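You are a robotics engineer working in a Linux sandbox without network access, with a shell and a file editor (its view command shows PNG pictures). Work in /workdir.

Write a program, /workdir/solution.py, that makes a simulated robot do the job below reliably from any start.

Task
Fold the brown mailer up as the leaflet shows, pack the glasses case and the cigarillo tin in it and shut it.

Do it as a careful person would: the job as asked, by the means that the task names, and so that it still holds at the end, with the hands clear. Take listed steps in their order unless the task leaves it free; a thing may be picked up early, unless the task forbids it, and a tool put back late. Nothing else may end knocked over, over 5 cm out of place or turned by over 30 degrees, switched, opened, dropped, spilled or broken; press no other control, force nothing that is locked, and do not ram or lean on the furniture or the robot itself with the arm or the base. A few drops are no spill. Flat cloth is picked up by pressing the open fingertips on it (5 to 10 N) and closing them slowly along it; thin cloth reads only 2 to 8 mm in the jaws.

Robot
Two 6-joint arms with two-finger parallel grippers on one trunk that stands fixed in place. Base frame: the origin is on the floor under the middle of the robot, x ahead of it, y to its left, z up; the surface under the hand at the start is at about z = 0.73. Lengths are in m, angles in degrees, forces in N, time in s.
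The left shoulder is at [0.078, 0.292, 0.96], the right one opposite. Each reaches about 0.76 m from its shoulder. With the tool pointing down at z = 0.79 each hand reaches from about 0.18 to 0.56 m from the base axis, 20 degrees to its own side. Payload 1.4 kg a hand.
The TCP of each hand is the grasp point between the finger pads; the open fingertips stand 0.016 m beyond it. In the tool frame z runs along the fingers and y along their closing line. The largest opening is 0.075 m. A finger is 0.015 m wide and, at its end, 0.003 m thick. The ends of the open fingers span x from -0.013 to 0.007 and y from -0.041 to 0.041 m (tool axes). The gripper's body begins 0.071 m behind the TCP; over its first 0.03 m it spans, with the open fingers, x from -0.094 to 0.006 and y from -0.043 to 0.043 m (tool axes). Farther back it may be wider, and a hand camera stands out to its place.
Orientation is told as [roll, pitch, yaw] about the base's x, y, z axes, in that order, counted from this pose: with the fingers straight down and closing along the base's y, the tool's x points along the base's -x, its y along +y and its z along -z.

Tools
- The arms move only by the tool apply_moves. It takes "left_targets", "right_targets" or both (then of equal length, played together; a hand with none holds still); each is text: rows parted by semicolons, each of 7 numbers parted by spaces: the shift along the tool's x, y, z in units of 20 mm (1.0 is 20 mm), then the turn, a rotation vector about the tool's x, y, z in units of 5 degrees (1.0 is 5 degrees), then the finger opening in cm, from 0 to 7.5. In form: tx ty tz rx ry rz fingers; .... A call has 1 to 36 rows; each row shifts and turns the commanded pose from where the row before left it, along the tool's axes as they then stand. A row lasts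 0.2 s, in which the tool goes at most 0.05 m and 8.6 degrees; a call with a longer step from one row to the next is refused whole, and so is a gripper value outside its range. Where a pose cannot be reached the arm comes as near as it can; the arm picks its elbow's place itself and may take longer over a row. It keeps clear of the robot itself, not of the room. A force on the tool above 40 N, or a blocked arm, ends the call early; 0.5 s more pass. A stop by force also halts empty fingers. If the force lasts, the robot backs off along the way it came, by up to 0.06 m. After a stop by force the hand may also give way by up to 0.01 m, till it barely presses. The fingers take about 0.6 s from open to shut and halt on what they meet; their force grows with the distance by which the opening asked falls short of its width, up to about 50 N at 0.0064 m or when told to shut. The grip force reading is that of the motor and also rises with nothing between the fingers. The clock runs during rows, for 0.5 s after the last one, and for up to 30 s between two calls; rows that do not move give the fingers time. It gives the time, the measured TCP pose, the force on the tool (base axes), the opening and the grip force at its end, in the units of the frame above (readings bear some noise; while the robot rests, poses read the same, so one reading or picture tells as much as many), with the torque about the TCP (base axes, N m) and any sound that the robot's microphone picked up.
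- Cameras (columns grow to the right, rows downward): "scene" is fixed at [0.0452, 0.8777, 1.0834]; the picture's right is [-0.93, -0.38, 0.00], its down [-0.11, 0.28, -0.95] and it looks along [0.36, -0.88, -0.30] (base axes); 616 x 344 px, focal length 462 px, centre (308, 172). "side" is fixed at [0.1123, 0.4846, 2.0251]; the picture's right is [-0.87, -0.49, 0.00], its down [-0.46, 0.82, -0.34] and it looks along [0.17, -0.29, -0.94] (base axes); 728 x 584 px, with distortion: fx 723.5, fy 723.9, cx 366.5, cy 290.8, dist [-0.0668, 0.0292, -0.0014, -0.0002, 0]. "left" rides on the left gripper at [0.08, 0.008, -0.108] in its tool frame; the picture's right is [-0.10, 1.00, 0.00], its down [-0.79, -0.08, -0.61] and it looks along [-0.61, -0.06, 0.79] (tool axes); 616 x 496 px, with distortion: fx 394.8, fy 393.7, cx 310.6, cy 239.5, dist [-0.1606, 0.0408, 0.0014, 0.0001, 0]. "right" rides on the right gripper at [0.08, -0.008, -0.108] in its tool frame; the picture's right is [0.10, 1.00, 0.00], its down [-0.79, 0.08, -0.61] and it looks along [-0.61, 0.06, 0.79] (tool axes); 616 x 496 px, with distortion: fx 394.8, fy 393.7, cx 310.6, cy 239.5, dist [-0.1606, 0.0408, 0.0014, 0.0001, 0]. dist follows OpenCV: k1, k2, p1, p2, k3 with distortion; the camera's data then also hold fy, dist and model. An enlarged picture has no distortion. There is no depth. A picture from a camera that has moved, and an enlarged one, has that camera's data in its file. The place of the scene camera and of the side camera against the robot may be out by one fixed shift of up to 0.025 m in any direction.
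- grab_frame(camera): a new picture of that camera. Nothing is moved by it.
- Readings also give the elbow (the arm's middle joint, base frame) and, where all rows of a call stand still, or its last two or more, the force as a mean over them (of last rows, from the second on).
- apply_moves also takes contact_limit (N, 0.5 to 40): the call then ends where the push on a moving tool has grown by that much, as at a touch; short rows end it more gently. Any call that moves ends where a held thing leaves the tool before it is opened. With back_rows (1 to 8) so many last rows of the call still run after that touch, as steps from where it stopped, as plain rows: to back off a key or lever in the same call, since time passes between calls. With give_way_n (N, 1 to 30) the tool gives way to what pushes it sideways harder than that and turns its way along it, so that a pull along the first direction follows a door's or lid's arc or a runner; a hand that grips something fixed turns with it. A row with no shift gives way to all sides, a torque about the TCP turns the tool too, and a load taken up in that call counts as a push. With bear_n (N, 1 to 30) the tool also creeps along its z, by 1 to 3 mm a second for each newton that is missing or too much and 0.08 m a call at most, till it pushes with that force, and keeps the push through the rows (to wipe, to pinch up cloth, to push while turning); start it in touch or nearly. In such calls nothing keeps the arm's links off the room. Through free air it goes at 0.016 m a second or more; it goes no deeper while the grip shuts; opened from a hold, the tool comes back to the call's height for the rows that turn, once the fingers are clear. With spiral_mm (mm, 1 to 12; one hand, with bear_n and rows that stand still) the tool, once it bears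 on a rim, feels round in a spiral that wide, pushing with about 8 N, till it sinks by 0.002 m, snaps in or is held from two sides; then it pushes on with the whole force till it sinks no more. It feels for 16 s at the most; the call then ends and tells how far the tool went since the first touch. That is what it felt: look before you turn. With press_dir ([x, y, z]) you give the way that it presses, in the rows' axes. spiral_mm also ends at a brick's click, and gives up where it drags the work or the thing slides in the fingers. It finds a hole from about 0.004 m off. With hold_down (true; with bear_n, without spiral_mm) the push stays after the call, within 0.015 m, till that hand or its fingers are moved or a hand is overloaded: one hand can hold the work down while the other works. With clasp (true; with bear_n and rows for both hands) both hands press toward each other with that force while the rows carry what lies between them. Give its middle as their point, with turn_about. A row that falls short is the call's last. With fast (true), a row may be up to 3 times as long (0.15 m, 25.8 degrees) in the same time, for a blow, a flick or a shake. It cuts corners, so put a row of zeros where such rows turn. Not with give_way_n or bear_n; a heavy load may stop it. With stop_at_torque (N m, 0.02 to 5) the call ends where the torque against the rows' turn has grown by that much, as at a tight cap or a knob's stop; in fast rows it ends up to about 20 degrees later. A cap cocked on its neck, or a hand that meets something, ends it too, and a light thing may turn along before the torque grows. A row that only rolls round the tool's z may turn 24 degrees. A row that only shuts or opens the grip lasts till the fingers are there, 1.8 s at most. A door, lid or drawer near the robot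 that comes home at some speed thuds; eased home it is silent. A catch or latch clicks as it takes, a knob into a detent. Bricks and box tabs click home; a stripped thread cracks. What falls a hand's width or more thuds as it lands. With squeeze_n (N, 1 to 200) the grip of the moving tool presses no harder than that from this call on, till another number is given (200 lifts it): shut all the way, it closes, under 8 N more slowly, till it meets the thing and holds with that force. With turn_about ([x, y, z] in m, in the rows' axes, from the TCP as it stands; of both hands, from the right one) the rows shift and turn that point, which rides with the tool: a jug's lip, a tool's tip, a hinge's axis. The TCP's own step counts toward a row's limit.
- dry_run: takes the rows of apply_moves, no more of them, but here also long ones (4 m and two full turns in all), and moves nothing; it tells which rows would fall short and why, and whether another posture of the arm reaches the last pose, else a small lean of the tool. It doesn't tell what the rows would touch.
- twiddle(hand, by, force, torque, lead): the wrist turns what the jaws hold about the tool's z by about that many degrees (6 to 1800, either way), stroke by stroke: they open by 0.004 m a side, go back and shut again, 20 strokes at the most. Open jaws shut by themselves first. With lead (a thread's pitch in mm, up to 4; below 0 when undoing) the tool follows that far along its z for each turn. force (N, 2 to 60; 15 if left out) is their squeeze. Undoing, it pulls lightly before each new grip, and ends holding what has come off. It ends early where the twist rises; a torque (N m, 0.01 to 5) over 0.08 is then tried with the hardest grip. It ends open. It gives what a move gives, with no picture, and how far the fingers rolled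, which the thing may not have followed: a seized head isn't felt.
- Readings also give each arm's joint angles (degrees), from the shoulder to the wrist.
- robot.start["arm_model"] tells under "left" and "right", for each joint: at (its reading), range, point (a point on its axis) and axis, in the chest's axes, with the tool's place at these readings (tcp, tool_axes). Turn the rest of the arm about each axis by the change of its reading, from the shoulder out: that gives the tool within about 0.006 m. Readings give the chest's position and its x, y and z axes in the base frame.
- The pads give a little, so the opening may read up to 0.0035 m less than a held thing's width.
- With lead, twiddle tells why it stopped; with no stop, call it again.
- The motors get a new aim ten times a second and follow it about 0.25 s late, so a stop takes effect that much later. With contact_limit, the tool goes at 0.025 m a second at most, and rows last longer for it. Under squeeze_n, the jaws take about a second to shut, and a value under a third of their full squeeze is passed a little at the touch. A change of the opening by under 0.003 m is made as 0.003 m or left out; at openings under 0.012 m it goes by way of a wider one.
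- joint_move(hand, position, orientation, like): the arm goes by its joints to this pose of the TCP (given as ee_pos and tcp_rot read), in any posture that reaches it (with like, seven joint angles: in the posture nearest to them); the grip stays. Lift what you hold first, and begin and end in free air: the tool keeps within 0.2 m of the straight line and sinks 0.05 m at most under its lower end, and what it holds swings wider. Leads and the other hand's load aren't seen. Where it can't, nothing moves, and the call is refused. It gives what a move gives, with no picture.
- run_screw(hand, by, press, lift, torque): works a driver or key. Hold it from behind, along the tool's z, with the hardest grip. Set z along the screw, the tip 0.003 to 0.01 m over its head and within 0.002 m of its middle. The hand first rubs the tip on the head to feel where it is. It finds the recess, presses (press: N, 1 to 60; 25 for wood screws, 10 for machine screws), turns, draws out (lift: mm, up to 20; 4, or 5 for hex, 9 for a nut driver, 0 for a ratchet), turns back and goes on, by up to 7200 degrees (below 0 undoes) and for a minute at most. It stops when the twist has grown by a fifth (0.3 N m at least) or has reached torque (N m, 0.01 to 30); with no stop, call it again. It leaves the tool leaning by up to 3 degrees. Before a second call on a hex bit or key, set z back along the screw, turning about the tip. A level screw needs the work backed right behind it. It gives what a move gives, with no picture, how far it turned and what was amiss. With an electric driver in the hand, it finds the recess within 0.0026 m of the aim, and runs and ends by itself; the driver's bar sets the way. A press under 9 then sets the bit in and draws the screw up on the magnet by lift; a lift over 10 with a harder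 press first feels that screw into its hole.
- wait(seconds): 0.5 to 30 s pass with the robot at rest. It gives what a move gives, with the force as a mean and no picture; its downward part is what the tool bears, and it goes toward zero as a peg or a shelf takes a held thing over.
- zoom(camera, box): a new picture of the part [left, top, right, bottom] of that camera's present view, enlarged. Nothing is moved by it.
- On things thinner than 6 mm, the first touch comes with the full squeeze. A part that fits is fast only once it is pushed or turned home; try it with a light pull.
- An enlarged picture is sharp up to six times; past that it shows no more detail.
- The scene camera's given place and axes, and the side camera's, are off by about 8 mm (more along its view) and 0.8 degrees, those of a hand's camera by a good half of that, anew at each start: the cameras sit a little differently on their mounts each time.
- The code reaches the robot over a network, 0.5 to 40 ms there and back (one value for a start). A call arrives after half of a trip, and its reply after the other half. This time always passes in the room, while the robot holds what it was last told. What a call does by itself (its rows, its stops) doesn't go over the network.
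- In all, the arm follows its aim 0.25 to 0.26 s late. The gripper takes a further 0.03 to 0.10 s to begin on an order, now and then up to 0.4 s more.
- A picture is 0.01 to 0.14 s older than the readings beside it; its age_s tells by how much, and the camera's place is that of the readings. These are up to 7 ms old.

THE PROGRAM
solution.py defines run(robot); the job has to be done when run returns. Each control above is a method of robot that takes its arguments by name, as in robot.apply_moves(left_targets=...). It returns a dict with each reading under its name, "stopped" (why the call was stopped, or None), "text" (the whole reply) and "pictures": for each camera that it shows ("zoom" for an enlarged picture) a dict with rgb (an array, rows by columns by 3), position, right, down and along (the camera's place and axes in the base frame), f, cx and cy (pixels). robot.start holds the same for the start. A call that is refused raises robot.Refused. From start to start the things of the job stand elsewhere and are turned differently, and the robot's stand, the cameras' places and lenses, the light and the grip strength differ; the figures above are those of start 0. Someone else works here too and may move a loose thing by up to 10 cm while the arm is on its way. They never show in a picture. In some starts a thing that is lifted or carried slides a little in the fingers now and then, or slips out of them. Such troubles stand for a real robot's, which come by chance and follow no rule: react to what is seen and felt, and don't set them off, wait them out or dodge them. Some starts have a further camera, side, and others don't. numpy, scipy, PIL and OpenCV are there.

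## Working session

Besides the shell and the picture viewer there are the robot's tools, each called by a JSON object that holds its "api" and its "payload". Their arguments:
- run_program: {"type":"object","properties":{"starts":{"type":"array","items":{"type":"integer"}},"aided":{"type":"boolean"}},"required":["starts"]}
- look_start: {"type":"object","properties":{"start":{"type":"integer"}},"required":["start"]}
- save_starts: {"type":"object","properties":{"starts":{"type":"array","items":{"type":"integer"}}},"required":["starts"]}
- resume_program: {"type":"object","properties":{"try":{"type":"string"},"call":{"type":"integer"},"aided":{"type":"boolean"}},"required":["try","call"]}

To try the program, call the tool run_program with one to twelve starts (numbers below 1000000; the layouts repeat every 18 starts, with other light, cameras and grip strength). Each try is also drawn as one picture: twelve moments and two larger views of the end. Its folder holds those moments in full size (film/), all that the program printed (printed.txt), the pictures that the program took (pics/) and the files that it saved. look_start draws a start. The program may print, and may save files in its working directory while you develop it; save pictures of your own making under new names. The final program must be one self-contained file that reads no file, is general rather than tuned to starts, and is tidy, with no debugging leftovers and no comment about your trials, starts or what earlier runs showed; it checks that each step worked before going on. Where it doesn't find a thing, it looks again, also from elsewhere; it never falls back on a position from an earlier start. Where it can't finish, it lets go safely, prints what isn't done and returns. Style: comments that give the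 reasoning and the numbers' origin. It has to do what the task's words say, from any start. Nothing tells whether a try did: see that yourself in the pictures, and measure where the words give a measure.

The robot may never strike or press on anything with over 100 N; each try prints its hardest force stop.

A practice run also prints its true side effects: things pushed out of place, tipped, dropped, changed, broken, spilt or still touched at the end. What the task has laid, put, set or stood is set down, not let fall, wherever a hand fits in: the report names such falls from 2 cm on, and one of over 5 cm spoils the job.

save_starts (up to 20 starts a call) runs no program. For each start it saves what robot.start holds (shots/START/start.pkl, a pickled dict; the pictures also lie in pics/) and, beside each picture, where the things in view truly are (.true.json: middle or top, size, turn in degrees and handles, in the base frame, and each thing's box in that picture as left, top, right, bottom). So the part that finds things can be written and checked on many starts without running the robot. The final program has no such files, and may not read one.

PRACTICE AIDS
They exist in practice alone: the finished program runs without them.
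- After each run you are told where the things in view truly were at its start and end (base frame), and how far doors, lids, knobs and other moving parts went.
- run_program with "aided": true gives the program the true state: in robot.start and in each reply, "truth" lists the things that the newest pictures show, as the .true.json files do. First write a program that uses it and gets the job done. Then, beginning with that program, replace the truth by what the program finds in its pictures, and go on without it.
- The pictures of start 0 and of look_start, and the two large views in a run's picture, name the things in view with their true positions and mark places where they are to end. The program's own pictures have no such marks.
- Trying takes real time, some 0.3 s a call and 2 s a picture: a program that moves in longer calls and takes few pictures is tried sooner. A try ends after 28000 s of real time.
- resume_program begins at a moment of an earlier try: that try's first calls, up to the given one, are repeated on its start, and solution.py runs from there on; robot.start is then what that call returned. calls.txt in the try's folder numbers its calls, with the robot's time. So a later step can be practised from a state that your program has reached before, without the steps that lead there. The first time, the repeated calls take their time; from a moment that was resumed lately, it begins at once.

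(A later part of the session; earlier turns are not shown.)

```bash
cd /workdir/dev; cat job.py
```

```text
CREASE = {'left': 'L', 'right': 'R'}
NOBODY = Sweep(1, None, None)
MOMENT = 1.26
LID = ('lid', 'flap', 'wingL', 'wingR')

def lean(yaw=0, pitch=0, roll=0):
    """Hand attitude in the box frame; pitch points the fingers toward the lid, roll toward the left."""
    return turn(U, roll) @ turn(V, -pitch) @ turn(UP, yaw) @ R0

def rise(e, deg):
    """Along a panel that lay in direction e and has risen by deg, and the way in which it folds on."""
    t = np.radians(deg)
    return e * np.cos(t) + UP * np.sin(t), UP * np.cos(t) - e * np.sin(t)

def slack(w, up=0.0):
    return w._replace(p=w.p + UP * up, force=FREE)

def few(ways, n=5):
    return [ways[i] for i in np.linspace(0, len(ways) - 1, n).round().astype(int)]

def via(keys, n):
    """n rows evenly along a table of key values."""
    keys = np.array(keys, float)
    return np.column_stack([np.interp(np.linspace(0, len(keys) - 1, n), range(len(keys)), k) for k in keys.T])

Goods = namedtuple('Goods', 'name size pose floor')
Panel = namedtuple('Panel', 'names hinge e length width')

class Job(Rig):
    packed = 0.0
    def angle(self, *names):
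        return sum(self.world.angles()[n] for n in names)
    def lift_off(self, h, by=0.04):
        a = self.arm[h].aim
        if self.packed: return self.let_go(h, 3, 0.05)
        self.move({h: [slack(a), slack(a, by)]})
    def holds(self, h, spots, press):
        s = SIDE[h]
        if self.packed:
            return [self.way((u, v, 46), lean(yaw, 0, -s * roll), 0, -6 * UP) for u, v in spots for roll in (25, 40, 10) for yaw in (90, -90)]
        leans = [(0, 10, 20), (0, 25, 35), (-30, 20, 30), (-60, 10, 20), (-60, 20, 35), (0, 10, 45), (-30, 35, 20), (-30, 30, 45), (-90, 0, 45), (30, 25, 30), (0, 45, 15), (0, 25, 20), (-30, 20, 15), (0, 25, 5)]
        return [self.way((u, v, 3), lean(s * yaw, pitch, -s * roll), 0, (0, 0, -press)) for u, v in spots for yaw, pitch, roll in leans]
    def hold(self, h, w):
        if self.arm[h].aim.force.any(): self.lift_off(h)
        if self.room(h, [slack(w, 0.03), w]) < 0.005: self.park(OTHER[h])
        if self.packed:
            self.travel(h, slack(w, 0.045)._replace(grip=3))
            self.move({h: [slack(w)._replace(grip=3)]}, step=0.015)
            self.move({h: [slack(w)]}, rest=2, squeeze_n=50)
            return self.move({h: [w]})
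        self.travel(h, slack(w, 0.02))
        self.move({h: [slack(w), w]}, step=0.01)
    def park(self, h):
        if self.arm[h].aim.force.any(): self.lift_off(h)
        self.travel(h, Way(np.array([0.3, 0.42 if h == 'left' else -0.25, 0.97]), R0, 7.5))
    def pairing(self, h, options, plan, spots, press=16, only=None, enough=0.015, **folds):
        """An option for hand h, and a place for the other hand to hold the card down, that leave both of them most room."""
        g = OTHER[h]
        holds = [(w, self.sweep(g, [w])) for w in self.holds(g, spots, press)]
        holds = [(w, b) for w, b in holds if b.spare > 0 and all(self.world.off_card(b.true[b.true[:, 2] > TABLE + 0.03], f, NAMES[2:] if self.packed else None) > 0.002 for f in [{}] + [{n: a * k for n, a in folds.items()} for k in np.linspace(0.12, 1, 8) if folds])]
        found = [(-1, None, None)]
        for o in options:
            mine = self.sweep(h, plan(o), only=only)
            if mine.spare < -0.006: continue
            found += [(min(mine.spare, b.spare + 0.005, gap(mine, b), 0.016), o, w) for w, b in holds]
            if max(f[0] for f in found) > enough: break
        return max(found, key=lambda f: f[0])
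    def pair(self, h, options, plan, spots, **kw):
        """Has the other hand hold the card down, and gives the option for hand h."""
        g = OTHER[h]
        now = self.arm[g].aim
        if self.arm[h].aim.force.any(): self.lift_off(h)
        if now.force.any() and min(np.linalg.norm(self.inB(now.p + now.R @ TIP)[:2] - s) for s in spots) < 15:
            try: return self.best(h, options[:9], plan, least=0.005, only=kw.get('only'))
            except Halt: pass
        spare, o, w = self.pairing(h, options, plan, spots, **kw)
        if spare < -0.006: raise Halt('no room for both arms (%.3f)' % spare)
        self.note('pair %.3f %s hold %s %s' % (spare, o, self.inB(w.p + w.R @ TIP).round(), to_rpy(self.world.frame()[0].T @ w.R).round()))
        self.hold(g, w)
        return o
    def edge_lift(self, P, R):
        c, e, L = P.hinge, P.e, P.length
        need = MOMENT * P.width / L
        N = 1 + 3 * need if len(P.names) == 1 else 5
        pad = np.sign(R[:, 1] @ e)
        at = lambda r, z, f=(0, 0, 0): self.way(c + e * r + UP * z, R, 7.5, f, pad)
        near = [at(L + 7, 30), at(L + 6, 8)]
        bite = [at(L + 6, 0, -3 * UP), at(L, 0, -4.5 * e - 1.5 * UP), at(L, 0, -N * e)]
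        lift = []
        for deg in range(5, 51 + 20 * (len(P.names) - 1), 5):
            r, t = rise(e, deg)
            lift.append(self.way(c + r * L, R, 7.5, t * need * min(1, deg / 20) - r * N * (1 - deg / 150), pad))
        return near, bite, lift, [at(r @ e * L + 10, r[2] * L + 2), at(L + 9, L * 0.6)]
    def push(self, c, e, L, deg, need, R, grip, drop=12):
        """The pad of the outer finger against the underside of a panel of length L that stands at deg."""
        r, t = rise(e, deg)
        down = R[:, 2] - np.cross(e, UP) * (R[:, 2] @ np.cross(e, UP))
        down = unit(down)
        tip = r * L + down * min(drop, L * r[2] - 4) if down @ t < 0 else r * (L - drop)
        return self.way(c + UP * 1.5 + tip - t * 1.5, R, grip, need * (t - r * np.interp(deg, (20, 45, 90), (1.5, 1, 0))), np.sign(R[:, 1] @ e))
    def overfold(self, P, R, grip, start, top):
        need = MOMENT * P.width / (P.length - 8)
        more = 2.6 if P.names == ['front'] else 1
        ways = [self.push(P.hinge, P.e, P.length, deg, need * np.interp(deg, (start, start + 18, 130, 150), (0.3, 1, 1, more)), R, grip) for deg in np.linspace(start, top, 24)]
        return [slack(ways[0])._replace(p=ways[0].p + self.world.frame()[0] @ P.e * 0.01)] + ways
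    def brace(self, h, force):
        """The holding hand h leans against this push."""
        w = self.arm[h].aim
        f = -(0.8 if self.packed else 0.5) * force[:3] * [1, 1, 0] + w.force[:3] * UP
        return w._replace(force=np.r_[f, np.cross(w.R @ TIP, f)])
    def work(self, h, ways, step, rest=0):
        """Hand h pushes along these way points while the holding hand leans against each push."""
        ways = fill(self.arm[h].aim, ways, step, 7)
        self.move({h: ways, OTHER[h]: [self.brace(OTHER[h], w.force) for w in ways]}, step=0.05, deg=8, rest=rest)
    def raise_edge(self, h, P, R):
        near = self.edge_lift(P(), R)[0]
        self.travel(h, near[0])
        self.move({h: near[1:]}, step=0.012)
        self.look(h)
        near, bite, lift, off = self.edge_lift(P(), R)
        self.move({h: near[1:]})
        self.settle(h)
        self.move({h: bite[:1]}, step=0.004)
        self.move({h: bite[1:2]}, step=0.003)
        self.work(h, bite[2:] + lift, 0.006); self.note('lifted')
        self.work(h, off, 0.01)
        self.look(h); self.note('let go')
        if self.angle(*P().names) < 8: raise Halt('the %s did not come up' % P().names[-1])
    def crease_flat(self, h, panel, attitude, options, top, spots):
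        """options: (place along the hinge, lean along the hinge, tilt while folding over)"""
        def plan(o):
            near, bite, lift, _ = self.edge_lift(panel(o), attitude(o, 7))
            return [near[1], bite[2], lift[-1]] + few(self.overfold(panel(o), attitude(o, o[2]), o[3], 20, top))
        o = self.pair(h, options, plan, spots, **{panel(options[0]).names[0]: top})
        P, R = panel(o), attitude(o, o[2])
        self.raise_edge(h, lambda: P, attitude(o, 7))
        ways = self.overfold(P, R, o[3], self.angle(*P.names), top)
        self.move({h: [slack(ways[0], 0.02), ways[0]]}, step=0.015)
        self.work(h, ways[1:], 0.007, rest=12); self.note('over')
        back = [slack(w) for w in self.overfold(P, R, o[3], 0.6 * top - 15, top)[:0:-4]]
        self.work(h, back + [slack(back[-1], 0.04)], 0.015)
        self.look(h); self.note('rest')
    def back_ear(self, h):
        s = SIDE[h]
        self.crease_flat(h, lambda o: Panel(['bear' + CREASE[h]], np.array([o[0], s * 95, 0]), s * V, 54.3, 62), lambda o, tilt: lean(0, o[1], -s * tilt),
                         [(88, p, t, 3) for p in (0, 12, 24, 36) for t in (10, 25, 40)], 150, [(30, -s * 20), (30, -s * 50), (10, -s * 50)])
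    def front_wall(self, h):
        s = SIDE[h]
        self.crease_flat(h, lambda o: Panel(['front'], np.array([-59, s * o[0], 0]), -U, 68, 190), lambda o, tilt: turn(V, -tilt) @ lean(s * 90, 0, -s * o[1]),
                         [(v, r, 7, g) for r in (0, 12, 24) for v in (30, 45) for g in (7.5, 5)], 157, [(28, 0), (28, -s * 15)])
    def side_panel(self, h, u):
        return Panel(['top' + CREASE[h], 'inner' + CREASE[h]], np.array([u, SIDE[h] * 170, 0]), SIDE[h] * V, 68.3, 112)
    def inner_hinge(self, h, u, outer, hook):
        """Where the inner wall turns, with the bend shared alike by the two creases of the top strip."""
        e = SIDE[h] * V
        return U * u + e * 98.2 + rise(e, outer)[0] * 68.1 + rise(e, outer + hook / 2)[0] * 6.7
    def side_up(self, h, outer, fold_to):
        s = SIDE[h]
        def path(o, hook):
            keys = [(0, hook), (5, 45), (0.3 * outer, 55), (0.55 * outer, 55), (0.83 * outer, 55), (outer, 65), (outer, 90), (outer, fold_to)]
            return [self.push(self.inner_hinge(h, o[0], A, K), s * V, 65.3, A + K, 1.8, lean(0, o[1], -s * o[2]), 3, drop=15) for A, K in via(keys, 29)]
        def plan(o):
            near, bite, lift, _ = self.edge_lift(self.side_panel(h, o[0]), lean(0, o[1], -s * 7))
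            return [near[1], bite[2], lift[-1]] + few(path(o, 20))
        o = self.pair(h, [(-5, p, t) for p in (0, 12, 24, 36) for t in (15, 30)], plan, [(10, -s * 30), (10, -s * 55), (-12, -s * 20), (-12, -s * 45)])
        P = self.side_panel(h, o[0])
        self.raise_edge(h, lambda: P, lean(0, o[1], -s * 7))
        ways = path(o, self.angle(*P.names))
        first = slack(ways[0])._replace(p=ways[0].p + self.world.frame()[0] @ P.e * 0.01)
        self.move({h: [slack(first, 0.02), first]}, step=0.015)
        self.work(h, ways, 0.01, rest=8); self.note('over')
        self.work(h, [slack(w, 0.003) for w in ways[:12:-3]] + [slack(ways[13], 0.05)], 0.015)
        self.look(h); self.note('rest')
    def on_panel(self, name, uv, along, edge, grip, force=(0, 0, 0), tip=None, **folds):
        """The jaws astride a panel, folded as given: fingertips at uv of the blank, fingers along one way of it, their straight edge facing another."""
        Rs, ts = fold({**self.world.angles(), **folds})
        R, t = Rs[NAMES.index(name)], ts[NAMES.index(name)]
        z = unit(along); x = unit(edge - z * (z @ edge))
        return self.way(R @ [*uv, 0] + t * 1000, R @ np.column_stack([x, np.cross(z, x), z]), grip, force, tip=tip)
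    def front_ear(self, h):
        s, name = SIDE[h], 'fear' + CREASE[h]
        def at(o, deg, grip=0, wall=85):
            return self.on_panel(name, (-98, s * 130), turn(UP, s * o[0]) @ U, -s * V, grip, **{'front': wall, name: deg})
        def astride(o, deg, wall=85, spare=0, push=0):
            """The hand is turned to o[1] already; its nearer pad lies against the end of the ear, which stands at deg."""
            w, behind = at(o, o[1], 0, wall), np.radians(o[1] - deg)
            grip = min(7.5, 4 + (o[1] - ear) * 0.07)
            off = w.R[:, 1] * np.sign(w.R[:, 1] @ (at(o, o[1] - 10, 0, wall).p - w.p))
            shift = w.R[:, 0] * max(0, 46 - 54 * np.cos(behind)) + off * (54 * np.sin(behind) + 1.5 + spare - grip * 5) - UP * 10
            return Way(w.p + shift / 1000, w.R, grip, np.r_[-off * push, np.cross(w.R @ TIP, -off * push) * 0.5])
        ear, clear = self.angle(name), lambda o: np.interp(o[1] - ear, (0, 35), (18, 7))
        options = [(lean, ear + ahead) for ahead in (0, 20, 35, 50, 62, 72) for lean in (0, -15, 15, -30, 30)]
        o = self.pair(h, options, lambda o: [astride(o, ear, spare=clear(o)), at(o, 55), at(o, 100), at(o, 153)], [(30, -s * 20), (30, -s * 50), (10, -s * 50)], **{name: 153})
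        self.travel(h, slack(astride(o, ear, self.angle('front'), clear(o)), 0.05))
        self.look(h)
        ear, wall = self.angle(name), self.angle('front')
        self.move({h: [astride(o, ear, wall, clear(o))]}); self.note('astride')
        wall = 91
        drawn = [astride(o, deg, wall, 0, 2.5) for deg in np.arange(ear, o[1] - 22, 7)]
        self.move({h: drawn + [at(o, o[1], self.arm[h].aim.grip, wall), at(o, o[1], 0, wall)]}, step=0.01, rest=2, squeeze_n=20); self.note('gripped')
        self.move({h: [at(o, deg, 0, wall) for deg in np.arange(153, o[1], -8)[::-1]]}, deg=8.3, rest=12); self.note('over')
        self.move({h: [at(o, deg, 0, wall) for deg in range(140, 89, -10)] + [at(o, 90, 2, wall)]}, rest=1)
        self.lift_off(h, 0.05)
        self.look(h); self.note('rest')
    def on_ear(self, h, deg, pitch, grip=0, force=(0, 0, 0), depth=26):
        """Astride the standing back ear, with the back wall risen by deg."""
        r, t = rise(U, deg)
        return self.way(U * 59 + SIDE[h] * V * 95 + UP * 1.5 + r * 33 + t * depth, lean(0, pitch, 0), grip, force)
    def back_wall(self, h):
        """Swings the back wall up by its ear, in strokes, and keeps it pressed down there."""
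        s, g = SIDE[h], OTHER[h]
        def stroke(start, pitch):
            end = min(94, start + 48 - pitch)
            return [self.on_ear(h, deg, 48 - end + deg, 0, -UP * np.interp(deg, (55, 90), (0, 6))) for deg in np.linspace(start, end, 9)], end
        for _ in range(5):
            start = self.angle('back')
            pitch = self.pair(h, [p for p in (-20, -12, -4, 4, 12, 20) if p > start - 56], lambda p: few(stroke(start, p)[0], 3), [(-10, -s * 10), (10, -s * 20), (-20, -s * 30)], back=90)
            if start < 5:
                self.travel(h, slack(stroke(start, pitch)[0][0], 0.045)._replace(grip=4))
                self.look(h)
            ways, end = stroke(start, pitch)
            self.move({h: [slack(ways[0])._replace(grip=3)]}, step=0.015); self.note('astride')
            self.move({h: [slack(ways[0])]}, rest=2, squeeze_n=50)
            self.move({h: ways}, rest=3); self.note('up')
            if end > 88: break
            back = few(ways[::-1], 9)[:1 + int(8 * 24 / (end - start))]
            self.move({h: back + [slack(back[-1])._replace(grip=3)]}, rest=1)
            self.look(h); self.note('rest')
        self.move({h: [self.on_ear(h, 91, 45, 0, -10 * UP)]})
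        self.lift_off(g, 0.11)
        self.look(g); self.note('held')
    def roll(self, h):
        s = SIDE[h]; e = s * V
        names = [n + CREASE[h] for n in ('outer', 'top', 'inner')]
        def at(u, pitch, v, z, tilt, grip, inward, down):
            return self.way((u, s * v, z), lean(0, pitch, -s * tilt), grip, -e * inward - UP * down, s)
        def swing(o, A, K):
            out = []
            for a in np.linspace(A - 10, 82, 14):
                k, r, need = [np.interp(a, (A, A + 17, 82), x) for x in ((K, K + 8, 70), (22, 22, 28), (0.3, 2, 2.7))]
                along, t = rise(e, a + k)
                p = self.inner_hinge(h, 0, a, 10) + UP * 1.5 + along * r - t * 1.5
                span = np.clip(p[2] - 30, 0, 42)
                out.append(at(*o, p @ e + span, p[2] - span, 45, span / 7, -need * t @ e, -need * t[2]))
            return out
        def shut(o):
            keys = [(*o, 47, 45, 6, 2.5, 2), (*o, 48, 30, 5.4, 3, 2.5), (*o, 47, 15, 4.8, 3, 3), (22, 44, 43, 5, 4, 2.5, 4), (26, 47, 36, 0, 3.2, 2, 4), (26, 47, 30, 0, 2.4, 1, 2)]
            return [at(u, pitch, 99.7, *k) for u, pitch, *k in via(keys, 16)]
        heel = lambda z, grip, down=0: self.way((-36, s * 94.8, z), lean(0, 47, 0), grip, -down * UP, tip=HEEL)
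        A, K = self.angle(names[0]), self.angle(*names[1:])
        options, plan = [(15, 40), (20, 46), (5, 32)], lambda o: few(swing(o, A, K), 3) + few(shut(o), 3) + [heel(70, 0, 14)]
        o = self.best(h, options, plan, only=LID) if self.arm[OTHER[h]].aim.force.any() else self.pair(h, options, plan, [(-10, -s * 30), (-10, -s * 50), (10, -s * 40)], only=LID)
        ways = swing(o, A, K)
        self.travel(h, slack(ways[0], 0.02)); self.note('near')
        self.move({h: ways[:7]}, step=0.01); self.note('half')
        self.move({h: ways[7:] + shut(o)[:1]}, step=0.01); self.note('swung')
        self.move({h: shut(o)[1:]}, step=0.01); self.note('down')
        self.sounds = ''
        for _ in range(3):
            self.move({h: [heel(86, 1.6), heel(90, 0)]}, rest=4, squeeze_n=50); self.note('pinched %.4f' % self.arm[h].opening)
            if self.arm[h].opening > 0.0105: continue
            for f in (3, 10):
                if 'click' in self.sounds: break
                self.move({h: [heel(73, 0, f)]}, step=0.005, rest=2, squeeze_n=5); self.note('pressed %.4f ' % self.arm[h].opening + 'CLICK' * ('click' in self.sounds))
            if 'click' in self.sounds: break
        self.let_go(h)
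    def let_go(self, h, grip=4, by=0.08):
        w = slack(self.arm[h].aim)
        self.move({h: [w, w._replace(grip=grip)]}, rest=1)
        out = w._replace(p=w.p - w.R[:, 2] * by, grip=grip)
        self.move({h: [out, slack(out, max(0, TABLE + 0.1 - (out.p + out.R @ TIP)[2]))]})
        self.look(h); self.note('free')
    def carried(self, w, pose):
        """The way point w, moved along with the mailer from where that lies to this pose."""
        Rb, c = self.world.frame()
        D = rotmat(UP * pose[2]) @ Rb.T
        return Way(np.r_[pose[:2], TABLE] + D @ (w.p - c), D @ w.R, w.grip, np.r_[D @ w.force[:3], D @ w.force[3:]])
    def drag(self, h, goal):
        self.park(OTHER[h])
        def path(o):
            now = self.world.x[self.world.at['box']]
            return [self.carried(self.on_ear(h, 0, o, 0, -UP), now + (goal - now) * t) for t in np.linspace(0, 1, 5)]
        o = self.best(h, [0, 12, 24, -12, 36], path)
        self.travel(h, slack(self.on_ear(h, 0, o, 4), 0.045))
        self.look(h)
        self.move({h: [self.on_ear(h, 0, o, 4)]}, step=0.015)
        self.move({h: [self.on_ear(h, 0, o)]}, rest=2, squeeze_n=50)
        self.move({h: path(o)}, step=0.012, deg=3)
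        self.settle(h)
        self.world.x[self.world.at['box']] = goal
        self.let_go(h, by=0.05)
    def on_goods(self, thing, o, grip, pose=None, floor=None):
        """The jaws across the goods' width, leaning by o[1] toward one end, the fingertips 3 mm above what the goods lie on."""
        x, y, yaw = thing.pose if pose is None else pose
        R = rotmat(UP * (yaw + np.pi * o[0])) @ lean(0, o[1], 0)
        at = np.array([x, y, (thing.floor if floor is None else floor) + 0.003]) + unit(R[:, 0] * [1, 1, 0]) * 0.002
        return Way(at - R @ (TIP + [0.005, 0, 0]), R, grip)
    def pack(self, thing):
        h, floor = 'right', TABLE + 2 * HALF + self.packed
        self.park('left')
        wide = thing.size[1] * 100
        def place(o, grip):
            x, y, yaw = self.world.x[self.world.at['box']]
            return self.on_goods(thing, (0, o[1]), grip, (*self.B(-2, 0, 0)[:2], yaw + np.pi / 2), floor)
        o = self.best(h, [(end, lean) for lean in (20, 30, 10, 40) for end in (0, 1)], lambda o: [self.on_goods(thing, o, 7.5), slack(place(o, wide), 0.085), place(o, wide)])
        w = self.on_goods(thing, o, 7.5)
        self.travel(h, slack(w, 0.04))
        self.move({h: [slack(w, 0.012)]}); self.settle(h); self.move({h: [w]}, step=0.006); self.note('around')
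        self.move({h: [w._replace(grip=0)]}, rest=4, squeeze_n=25); self.note('gripped %.4f' % self.arm[h].opening)
        over = slack(place(o, 0), TABLE + 0.085 - floor)
        self.move({h: [slack(w, 0.035)._replace(grip=0)]}, carrying=True)
        Rb = self.world.frame()[0]
        stage = over._replace(p=over.p + Rb @ [-0.035, -0.2, 0])
        self.travel(h, stage, np.array([[*(self.arm[h].aim.R.T @ (UP * 0.007 + unit(w.R[:, 0] * [1, 1, 0]) * d) + TIP), 0.025] for d in (-0.05, 0, 0.05)]))
        self.move({h: [over._replace(p=over.p + Rb @ [-0.02, 0, 0]), over]}, carrying=True); self.note('over')
        self.settle(h)
        self.move({h: [slack(place(o, 0), 0.012), slack(place(o, 0), -0.002)]}, step=0.012, rest=1, carrying=True); self.note('set')
        self.move({h: [place(o, wide + 0.7)]}, rest=2)
        over = over._replace(grip=wide + 0.7)
        self.move({h: [over, over._replace(p=over.p + Rb @ [-0.02, -0.02, 0.01])]})
        self.packed += thing.size[2]
        self.look(h); self.note('rest')
    def wing(self, h):
        s, name = SIDE[h], 'wing' + CREASE[h]
        def at(o, deg, need=0, off=0, grip=7.5):
            """The front finger's innermost corner on the wing's outer face; the other finger stays behind the lid."""
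            Rs, ts = fold({**self.world.angles(), name: deg, 'lid': self.angle('lid') + 3 * need * np.cos(np.radians(deg))})
            R, t = Rs[NAMES.index(name)], ts[NAMES.index(name)]
            hand = lean(s * o[0], 0, -s * o[1])
            tip = TIP + [-0.005 * s * np.sign(hand[1, 0]), -np.sign(hand[0, 1]) * grip / 200, 0]
            spot = [187, s * (87.5 + np.interp(deg, (140, 175), (44, 30))), -np.interp(deg, (0, 90), (6, 1.5)) - off]
            return self.way(R @ spot + t * 1000, hand, grip, R @ [0, s * 0.15 * (deg < 100), 1] * need, tip=tip)
        plan = lambda o: [at(o, 0, 0, 14)] + [at(o, deg, 3.2) for deg in (0, 50, 90, 125)] + [at(o, 175, 0, 0, 0.6)]
        options = [(90, 45), (90, 38), (-90, 75), (-90, 68), (90, 32), (-90, 62)]
        o = self.pair(h, options, plan, [(-59, -s * 30), (-59, -s * 50), (-59, s * 25)], only=('flap',), **{name: 160})
        aside = lambda w: w._replace(p=w.p + self.world.frame()[0] @ V * s * 0.04)
        self.travel(h, aside(at(o, self.angle(name), 0, 14)))
        self.look(h)
        start = self.angle(name)
        self.move({h: [at(o, start, 0, 14)]}); self.note('behind')
        ways = [at(o, deg, np.interp(deg - start, (0, 15), (1, 3.2))) for deg in np.linspace(start, 125, 20)]
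        ways += [at(o, deg, need, 0, grip) for deg, need, grip in via([(130, 3.2, 7), (145, 3, 3.5), (160, 1, 1.8), (175, 0, 0.6)], 10)]
        self.work(h, ways, 0.01); self.note('over')
        self.move({h: [ways[-1]._replace(grip=0)]}, rest=10, squeeze_n=12); self.note('pinched')
        back = [at(o, deg, 0, 3, grip) for deg, grip in via([(160, 2.5), (135, 5), (110, 7), (85, 7.5)], 7)]
        self.work(h, back + [aside(back[-1])], 0.025)
        self.look(h); self.note('rest')
    def flap(self, h):
        s = SIDE[h]
        def at(o, deg, grip=0, pull=0, lid=0):
            """The jaws astride the flap, the fingers slanting inward by o[0]."""
            D = turn(UP, s * o[0])
            return self.on_panel('flap', (241.5 + 22, s * 45), D @ -U, D @ V * s, grip, pull * U, TIP, lid=lid, flap=deg)
        path = lambda o: [at(o, deg, 0, np.interp(deg, (0, 15), (0, 2.2))) for deg in np.linspace(self.angle('flap'), o[1], 15)]
        options = [(slant, top) for top in (104, 94, 84) for slant in (90, 78, 66)]
        o = self.pair(h, options, lambda o: few(path(o)), [(-59, -s * 30), (-59, -s * 50)], enough=0.004, flap=105, lid=3)
        astride = lambda: at(o, self.angle('flap'), 4, 0, self.angle('lid'))
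        self.travel(h, astride()._replace(p=astride().p - astride().R[:, 2] * 0.06))
        self.look(h)
        self.move({h: [astride()]}, step=0.02)
        self.settle(h)
        self.move({h: [astride()._replace(grip=0)]}, rest=2, squeeze_n=50); self.note('gripped')
        self.work(h, path(o), 0.02, rest=8); self.note('over')
        self.work(h, [at(o, deg) for deg in np.linspace(o[1], 0.56 * o[1], 7)[1:]], 0.02)
        self.let_go(h, 3, 0.06)
    def on_lid(self, h, roll, lid, flap, pitch, r, spare, load):
        """One fingertip on the flap, r from its crease, and the other on the lid (or spare short of it): the jaws hold the corner like a V-block."""
        Rs, ts = fold({**self.world.angles(), 'lid': lid, 'flap': flap})
        (A, a), (B, b) = [(Rs[NAMES.index(n)], ts[NAMES.index(n)] * 1000) for n in ('lid', 'flap')]
        hinge, front, back = A @ [127, 0, -1.5] + a, B @ [241.5 + r, 0, -1.5] + b, turn(V, -pitch) @ U
        gap = (hinge - front) @ A[:, 2] / (back @ A[:, 2])
        force = B[:, 2] * load * MOMENT * 164 / r
        if not spare: force = force + A[:, 2] * MOMENT * 175 / np.linalg.norm(front + back * gap - hinge)
        gap = min(gap + spare, 75)
        return self.way(front + back * gap / 2, turn(V, -pitch) @ lean(-SIDE[h] * 90, 0, -SIDE[h] * roll), gap / 10, force)
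    def shut(self, h):
        self.park(OTHER[h])
        if self.arm[h].aim.force.any(): self.lift_off(h)
        def path(o):
            lid, flap = self.angle('lid'), self.angle('flap')
            keys = [(lid, flap, o[1], 42, 26, 0), (lid + 8, flap + 16, o[1], 42, 22, 0.3), (11, 88, o[1], 42, 16, 0.7), (11, 100, o[1], 41, 10, 0.9), (13, 111, o[1], 40, 0, 1),
                    (24, 115, o[1] - 6, 39, 0, 1), (36, 115, o[1] - 12, 38, 0, 1), (48, 115, -5, 38, 0, 1), (59, 115, 6, 38, 0, 1), (69, 115, 16, 38, 0, 1)]
            return [self.on_lid(h, o[0], *k) for k in via(keys, 28)]
        def press(o, lid, pitch, r, grip, force):
            along, t = rise(U, 90 + lid)
            return self.way(U * 59 + UP * 69.5 + along * r - t * 1.5, turn(V, -pitch) @ lean(-SIDE[h] * 90, 0, -SIDE[h] * o[0]), grip, t * force, -SIDE[h])
        o = self.best(h, [(roll, pitch) for pitch in (0, 8, 16) for roll in (0, 10, 20)], lambda o: [slack(path(o)[0], 0.015)] + few(path(o), 7))
        self.travel(h, slack(path(o)[0], 0.015))
        self.look(h)
        ways = path(o)
        self.move({h: ways[:13]}, step=0.012); self.note('bent')
        self.move({h: ways[13:]}, step=0.012); self.note('entered')
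        self.move({h: [press(o, *k) for k in via([(70, 14, 50, 7, 5), (75, 4, 50, 7.5, 5.5), (82, -8, 50, 7.5, 6), (90, -14, 50, 7.5, 7)], 10)]}, step=0.01, rest=3); self.note('down')
        w = self.arm[h].aim
        self.move({h: [slack(w), slack(w, 0.05)]})
        self.look(h); self.note('off')
        w = press(o, 91, 0, 98, 0, 9)
        self.move({h: [slack(w, 0.04), slack(w), w]}, step=0.012, rest=12); self.note('pressed')
        self.move({h: [slack(w), slack(w, 0.1)]})
        self.look(h); self.note('rest')
```

```bash
cd /workdir/dev; cat dbg.py steps.py e22.py e24.py loc.py t2.py t3.py t4.py t5.py t6.py; cat /tmp/k.py
```

```text
import pickle, os
np.set_printoptions(precision=1, suppress=True, linewidth=200)
def truth(r):
    return {t['name'].replace('brown mailer', '').strip() or 'box': t for t in r.get('truth', [])}
SHORT = {'front wall': 'front', 'back wall': 'back', 'lid': 'lid'}
for _s, _n in (('left', 'L'), ('right', 'R')):
    SHORT.update({_s + ' front ear': 'fear' + _n, _s + ' back ear': 'bear' + _n, _s + ' outer wall': 'outer' + _n, _s + ' wall top': 'top' + _n, _s + ' inner wall': 'inner' + _n, _s + ' lid wing': 'wing' + _n})
def tangles(r):
    return {SHORT.get(n, 'flap' if 'flap' in n else n): t['now'] for n, t in truth(r).items() if 'now' in t}
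def angles(r):
    T = truth(r)
    s = ' '.join('%s=%.0f' % (n, a) for n, a in tangles(r).items() if abs(a) > 0.7)
    if 'box' in T: s += ' box %s %s t%s' % (T['box']['centre'], T['box']['yaw'] + 90, T['box']['tilt'])
    return s
def zoom(robot, c, p, half):
    cam = robot.start['pictures'].get(c) or CAMS[c]; d = np.array(p) - cam['position']
    H, W = cam['rgb'].shape[:2]
    z = d @ cam['along']; x = cam['cx'] + cam['f'] * (d @ cam['right']) / z; y = cam['cy'] + cam['f'] * (d @ cam['down']) / z
    w = cam['f'] * half / z
    return robot.zoom(camera=c, box=[int(max(0, x - w * W / H)), int(max(0, y - w)), int(min(W, x + w * W / H)), int(min(H, y + w))])
CAMS = {}; LOG = []
class Counted:
    def __init__(self, robot, n=0): self._r, self.n, self.start, self.Refused = robot, n, robot.start, robot.Refused
    def __getattr__(self, k):
        def f(**kw):
            self.n += 1
            return getattr(self._r, k)(**kw)
        return f
def save(rig, name):
    r = rig.robot; rig.robot = None
    CAMS.update({c: p for c, p in r.start['pictures'].items() if c in ('scene', 'side')})
    pickle.dump(dict(n=r.n, cams=CAMS, last=rig.last, world={k: v for k, v in vars(rig.world).items() if k != 'kin'}, kin={h: vars(k) for h, k in rig.world.kin.items()},
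                     arm={h: {k: tuple(v) if k in ('aim', 'cmd') else v for k, v in vars(a).items() if k not in ('world', 'kin')} for h, a in rig.arm.items()},
                     extra={k: v for k, v in vars(rig).items() if k not in ('robot', 'last', 'world', 'arm')}), open('%s.pkl' % name, 'wb'))
    rig.robot = r
    print('SAVED', name, 'at call', r.n)
def load(robot, path, cls=None):
    d = pickle.load(open(path, 'rb'))
    rig = object.__new__(cls or Aided); rig.robot = Counted(robot, d['n']); rig.last = d['last']; CAMS.update(d['cams'])
    rig.robot.start = dict(robot.start, pictures=dict(CAMS))
    rig.world = object.__new__(World); vars(rig.world).update(d['world']); rig.world.kin = {}
    rig.arm = {}; vars(rig).update(d['extra'])
    for h in HANDS:
        k = rig.world.kin[h] = object.__new__(Kin); vars(k).update(d['kin'][h])
        a = rig.arm[h] = object.__new__(Arm); vars(a).update(d['arm'][h]); a.aim, a.cmd = Way(*a.aim[:3], np.r_[a.aim[3], 0, 0, 0][:6]), Way(*a.cmd[:3]); a.world, a.kin = rig.world, k
    return rig
class Aided(Job):
    pics = False
    def __init__(self, robot):
        Job.__init__(self, Counted(robot)); self.true_box()
    def take(self, r):
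        old = {h: a.q.copy() for h, a in self.arm.items()}
        Job.take(self, r)
        for h, a in self.arm.items():
            LOG.append((h, r['time_s'], old[h], a.q.copy(), a.lag.copy(), a.play.copy(), a.aim.force.copy(), a.q_aim - a.q_true(), gravity_torque(a.kin, a.q)))
    def true_box(self):
        T = truth(self.last); W = self.world
        if 'box' in T:
            W.x[W.at['box']] = [*T['box']['centre'][:2], np.radians(T['box']['yaw'] + 90)]
            for k, sd in enumerate((0.0005, 0.0005, 0.005)): W.loosen(W.at['box'].start + k, sd, keep=False)
        for n, v in tangles(self.last).items():
            if n in HINGES: W.set_fold(n, v, 0.3)
    def look(self, h, tips=False):
        self.true_box(); W = self.world
        s = self.shoot(h); t = self.find_tips(s) if tips else None
        if t is not None: self.tips[h].append(t); W.mount[h] = np.median(self.tips[h], 0)
        f = W.update(s, tries=6 if tips else 1)
        if tips: print('  look', h, None if t is None else t * 1000, f['good'], f['seen'], '%.1f' % f['cost'], np.degrees(W.x[W.at[h]]), np.degrees(W.local[h]))
        self.true_box()
    def note(self, tag):
        print('%5.1f #%d %s | %s | %s' % (self.last['time_s'], self.robot.n, tag, self.changes(), ' '.join('%s F%s' % (self.inB(a.true()[0] + a.true()[1] @ TIP).round(), a.force.round()) for a in self.arm.values())))
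        if self.pics and tag[:4] not in ('pair', 'best', 'let ', 'lift'): zoom(self.robot, 'scene', self.B(20, 0, 50), 0.16)
    def changes(self):
        old = getattr(self, 'shown', {}); new = {n: a for n, a in tangles(self.last).items() if abs(a - old.get(n, 0)) > 0.9}; self.shown = {**old, **new}
        b = truth(self.last).get('box')
        return ' '.join('%s=%.0f' % x for x in new.items()) + (' box %.0f %.0f %.0f t%.0f' % (b['centre'][0] * 1000, b['centre'][1] * 1000, b['yaw'] + 90, b['tilt']) if b else '')
    def calib(self):
        self.tips = {h: [] for h in HANDS}
        z = FREE
        self.move({'left': [Way(np.array([0.27, 0.5, 0.98]), turn(UP, 30) @ R0, 7.5, z)], 'right': [Way(np.array([0.3, -0.35, 0.98]), R0, 7.5, z)]}, step=0.04, deg=8)
        for h, sg in SIDE.items():
            home = self.arm[h].aim
            for u, v, zz, yaw, tilt in ((60, 100, 150, 0, 0), (20, 120, 100, -60, 20), (60, 60, 100, 50, 10)):
                p = self.B(u, sg * v, zz)
                out = unit(np.r_[(p - [0.06, sg * 0.3, 0])[:2], 0])
                far = np.linalg.norm((p - [0.06, sg * 0.3, 0])[:2])
                R = turn(np.cross(out, UP), tilt + max(0, far - 0.42) * 200) @ turn(UP, np.degrees(np.arctan2(out[1], out[0])) + sg * yaw) @ R0
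                self.move({h: [Way(p, R, 7.5, z)]}, rest=2, step=0.04, deg=8)
                self.look(h, True)
            self.move({h: [home]}, step=0.04, deg=8)
def play(j, steps, first=0, last=99):
    import traceback
    try:
        for k, (f, *a) in list(enumerate(steps))[first:last]:
            print('--', k, f, a[0] if a else ''); getattr(j, f)(*a); save(j, 's%d' % (k + 1))
    except Exception as e:
        print('HALT', repr(e), traceback.format_exc()[-400:] if not isinstance(e, Halt) else ''); j.note('halt')
    pickle.dump(LOG, open('log.pkl', 'wb'))
L_, R_ = HANDS
def show(j, h, tag, pad=0):
    a = j.arm[h]; p, Rt = a.true(); tip = TIP + [0, pad * a.opening / 2, 0]
    print('%5.1f #%d' % (j.last['time_s'], j.robot.n), tag, angles(j.last), 'pad', j.inB(p + Rt @ tip), 'aim', j.inB(a.aim.p + a.aim.R @ tip), 'lag', np.degrees(a.lag), 'F', a.force @ j.world.frame()[0])
L_, R_ = HANDS
STEPS=[('back_ear',L_),('drag',L_,np.array([0.385,0.14,np.radians(-3)])),('front_wall',L_),('front_ear',L_),('side_up',L_,44,100),('back_ear',R_),('front_ear',R_),('side_up',R_,90,112),('back_wall',L_),('roll',R_),('let_go',L_),('roll',L_)]
def run(robot):
    j = load(robot, '/workdir/runs/039_start2/s11.pkl')
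    j.pics = True
    j.lift_off('right', 0.035); j.note('up')
    play(j, STEPS, 11, 13)
def run(robot):
    j = load(robot, '/workdir/runs/039_start2/s11.pkl')
    def note(tag):
        A = tangles(j.last); a = j.arm['left']
        print('%5.1f #%d %s' % (j.last['time_s'], j.robot.n, tag), [A.get(n) for n in ('outerL', 'topL', 'innerL', 'front', 'back', 'fearL', 'bearL')], j.inB(a.true()[0] + a.true()[1] @ TIP), a.force.round(), a.opening, 'click' in j.sounds, truth(j.last).get('box', {}).get('centre'))
    Aided.note = lambda self, tag: note(tag)
    j.lift_off('right', 0.035); j.note('up')
    j.roll('left')
    save(j, 'r')
    j.robot.grab_frame(camera='left')
    j.robot.grab_frame(camera='right')
    h = 'left'
    for u in (0, 30):
        w = lambda z, f=0: j.way((u, 93, z), lean(0, 35, 0), 0, -f * UP)
        j.move({h: [w(100), w(82)]}); j.settle(h); j.note('above')
        for f in (0, 5, 10, 16):
            j.move({h: [w(71, f)]}, step=0.004, rest=1); j.note('press %d' % f)
        j.move({h: [w(100)]})
    j.travel(h, j.way((-20, 200, 150), lean(0, 30, 0), 0))
    j.lift_off('right', 0.1)
    j.travel('right', j.way((0, 40, 110), lean(90, 0, 0), 7.5))
    j.robot.grab_frame(camera='right')
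    j.robot.zoom(camera='right', box=[150, 120, 460, 370])
import sys, time, copy, pickle, traceback
sys.path.insert(0, '/workdir/dev')
from sim import Sim
for f in 'base vis body est arm job'.split(): exec(compile(open('/workdir/dev/%s.py' % f).read(), f, 'exec'))
np.set_printoptions(precision=1, suppress=True, linewidth=220)
LAG_GAIN = np.zeros(6); FLEX = 0
class Loc(Job):
    quiet = False; loud = False
    def __init__(self, sim, err=0):
        Job.__init__(self, sim); self.err = err
        for h in HANDS:
            self.world.x[self.world.at[h]] = 0; self.arm[h].sync(sim.start)
            sim.off[h] = err * np.radians([0.12, 0.12, 0.15, 0.25, 0.25, 0.6]) * sim.rng.normal(size=6)
        self.look()
    def look(self, h=None, *a, **k):
        s, W = self.robot, self.world
        p, yaw, tilt = s.pose(); n = s.rng.normal
        W.x[W.at['box']] = [p[0] + n() * self.err * 0.0006, p[1] + n() * self.err * 0.0006, np.radians(yaw + n() * self.err * 0.4)]
        W.x[W.at['fold']] = np.radians([a + (abs(a) > 3) * n() * self.err * 2 for a in s.angles().values()])
    def note(self, tag):
        s = self.robot; p, yaw, tilt = s.pose(); s.frames.append(s.snap(tag[:30]))
        for k in [k for k in s.touch if k[0] == 'board' and k[1] in ('case', 'tin')]: del s.touch[k]
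        t = s.touched()
        if not self.quiet and (self.loud or tag[:4] in ('pair','best','over','rest','held','free','pinc','done')): print('%5.1f %s | %s | box %.0f %.0f %.1f t%.0f | %s' % (s.d.time, tag, self.changes(), p[0] * 1000, p[1] * 1000, yaw, tilt, t))
def _ch(self):
    old = getattr(self, 'shown', {}); new = {n: a for n, a in self.robot.angles().items() if abs(a - old.get(n, 0)) > 1.5}; self.shown = {**old, **new}
    return ' '.join('%s=%.0f' % x for x in new.items())
Loc.changes = _ch
def keep(j, name): pickle.dump(j, open('/tmp/%s.pkl' % name, 'wb'))
def back(name):
    j = pickle.load(open('/tmp/%s.pkl' % name, 'rb')); j.robot.frames = []; return j
def attempt(f):
    try: f()
    except Halt as e: print('HALT', e)
def why(j, h, ways, other=None):
    kin = j.arm[h].kin; q = kin.guess(ways[0].p)
    for w in ways:
        q, err = kin.ik(w.p, w.R, q); b = balls(kin, q, w.grip)
        print('  ', h, j.inB(w.p), 'err %.3f' % err, np.degrees(q).round(), 'beam %.3f' % off_box(b[:, :3], b[:, 3], *BEAM), 'card %.3f' % j.world.off_card(b), '' if other is None else 'other %.3f' % apart(b, other))
import mujoco
def contacts(j, pat):
    s = j.robot; f = np.zeros(6); out = []
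    for i, c in enumerate(s.d.contact):
        n = s.gname[c.geom1] + '/' + s.gname[c.geom2]
        if pat in n:
            mujoco.mj_contactForce(s.m, s.d, i, f)
            if f[0] > 0.02: out.append('%s at %s n%s N%.1f T%.1f' % (n, j.inB(c.pos), (c.frame[:3] @ j.world.frame()[0] * 10).round(), f[0], np.hypot(f[1], f[2])))
    return '; '.join(out)
def trace(j, fn, t0=0, t1=1e9):
    s = j.robot
    def adv(T, aim=None):
        Sim.advance(s, T, aim)
        if t0 <= s.d.time <= t1: print('   %.1f' % s.d.time, fn())
    s.advance = adv
exec(open('/workdir/dev/loc.py').read()); exec(open('/workdir/dev/steps.py').read())
import sys
k0=int(sys.argv[1]) if len(sys.argv)>1 else 0
k1=int(sys.argv[2]) if len(sys.argv)>2 else 99
j=Loc(Sim(2)) if k0==0 else back('a%d'%k0); s=j.robot
def go():
    for k,(f,*a) in list(enumerate(STEPS))[k0:k1]:
        print('--',k,f,a[0] if a else ''); getattr(j,f)(*a); keep(j,'a%d'%(k+1))
attempt(go)
s.film(([f for f in s.frames if f[3][:4] not in ('pair','best','let ','lift')]+[s.snap()])[-12:],half=0.22)
exec(open('/workdir/dev/loc.py').read())
def boxed(start=2, box=(0.385,0.14,-3), goods=False, **kw):
    s=Sim(start, box=box, **kw); m,d=s.m,s.d
    A=dict(front=89.3,back=89.3,fearL=89.5,fearR=89.5,bearL=89.5,bearR=89.5,outerL=89.8,outerR=89.8,topL=90,topR=90,innerL=90,innerR=90)
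    for n,a in A.items():
        i=HINGES.index(n); d.qpos[s.hq[i]]=m.qpos_spring[s.hq[i]]=np.radians(a); s.peak[i]=120
    if goods:
        for n,z in (('case',0.733+0.0107),('tin',0.733+0.0212+0.0092)):
            a=m.body(n).jntadr[0]; q=m.jnt_qposadr[a]; y=np.radians(box[2]+90)
            d.qpos[q:q+7]=[box[0],box[1],z,np.cos(y/2),0,0,np.sin(y/2)]
    s.advance(0.4); return Loc(s)
def thing(j,n,size):
    p,yaw,t=j.robot.pose(n); return Goods(n,size,(p[0],p[1],np.radians(yaw)),0.738)
def show(j,half=0.22,n=12,**kw):
    s=j.robot; s.film(([f for f in s.frames if f[3][:4] not in ('pair','best')]+[s.snap()])[-n:],half=half,at=(0,0,0.1),**kw)
exec(open('/workdir/dev/t3.py').read())
j=boxed(); j.loud=True
def go():
    j.pack(thing(j,'case',(0.135,0.052,0.021))); j.pack(thing(j,'tin',(0.105,0.048,0.018)))
    for n in ('case','tin'): p,y,t=j.robot.pose(n); print(n,j.inB(p),y,t)
    keep(j,'g')
attempt(go); show(j)
exec(open('/workdir/dev/t3.py').read())
j=back('f'); j.loud=True
def go():
    j.wing('right'); j.wing('left'); keep(j,'w')
attempt(go); show(j)
exec(open('/workdir/dev/t3.py').read())
j=back('w'); j.loud=True
def go():
    j.shut('left'); keep(j,'s')
attempt(go); show(j)
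exec(open('/workdir/dev/t3.py').read())
j=back("w"); s=j.robot; s.m.geom_friction[[i for i,n in enumerate(s.gname) if "_f" in n],0]=0.5; j.loud=False
def f():
    A=s.angles(); p,y,t=s.pose(); s.frames.append(s.snap())
    return 'back %.0f lid %.0f flap %.0f x %.0f t%.0f op %.0f '%(A['back'],A['lid'],A['flap'],p[0]*1000,t,s.d.qpos[s.fq['left']].sum()*1000)+contacts(j,'/left')
trace(j,f,124.5,136)
attempt(lambda:j.shut('left'))
s.film([f for f in s.frames if f[3]==''][::3][:12],views=((0,1,0.05),),half=0.16,at=(0,0,0.13))
```

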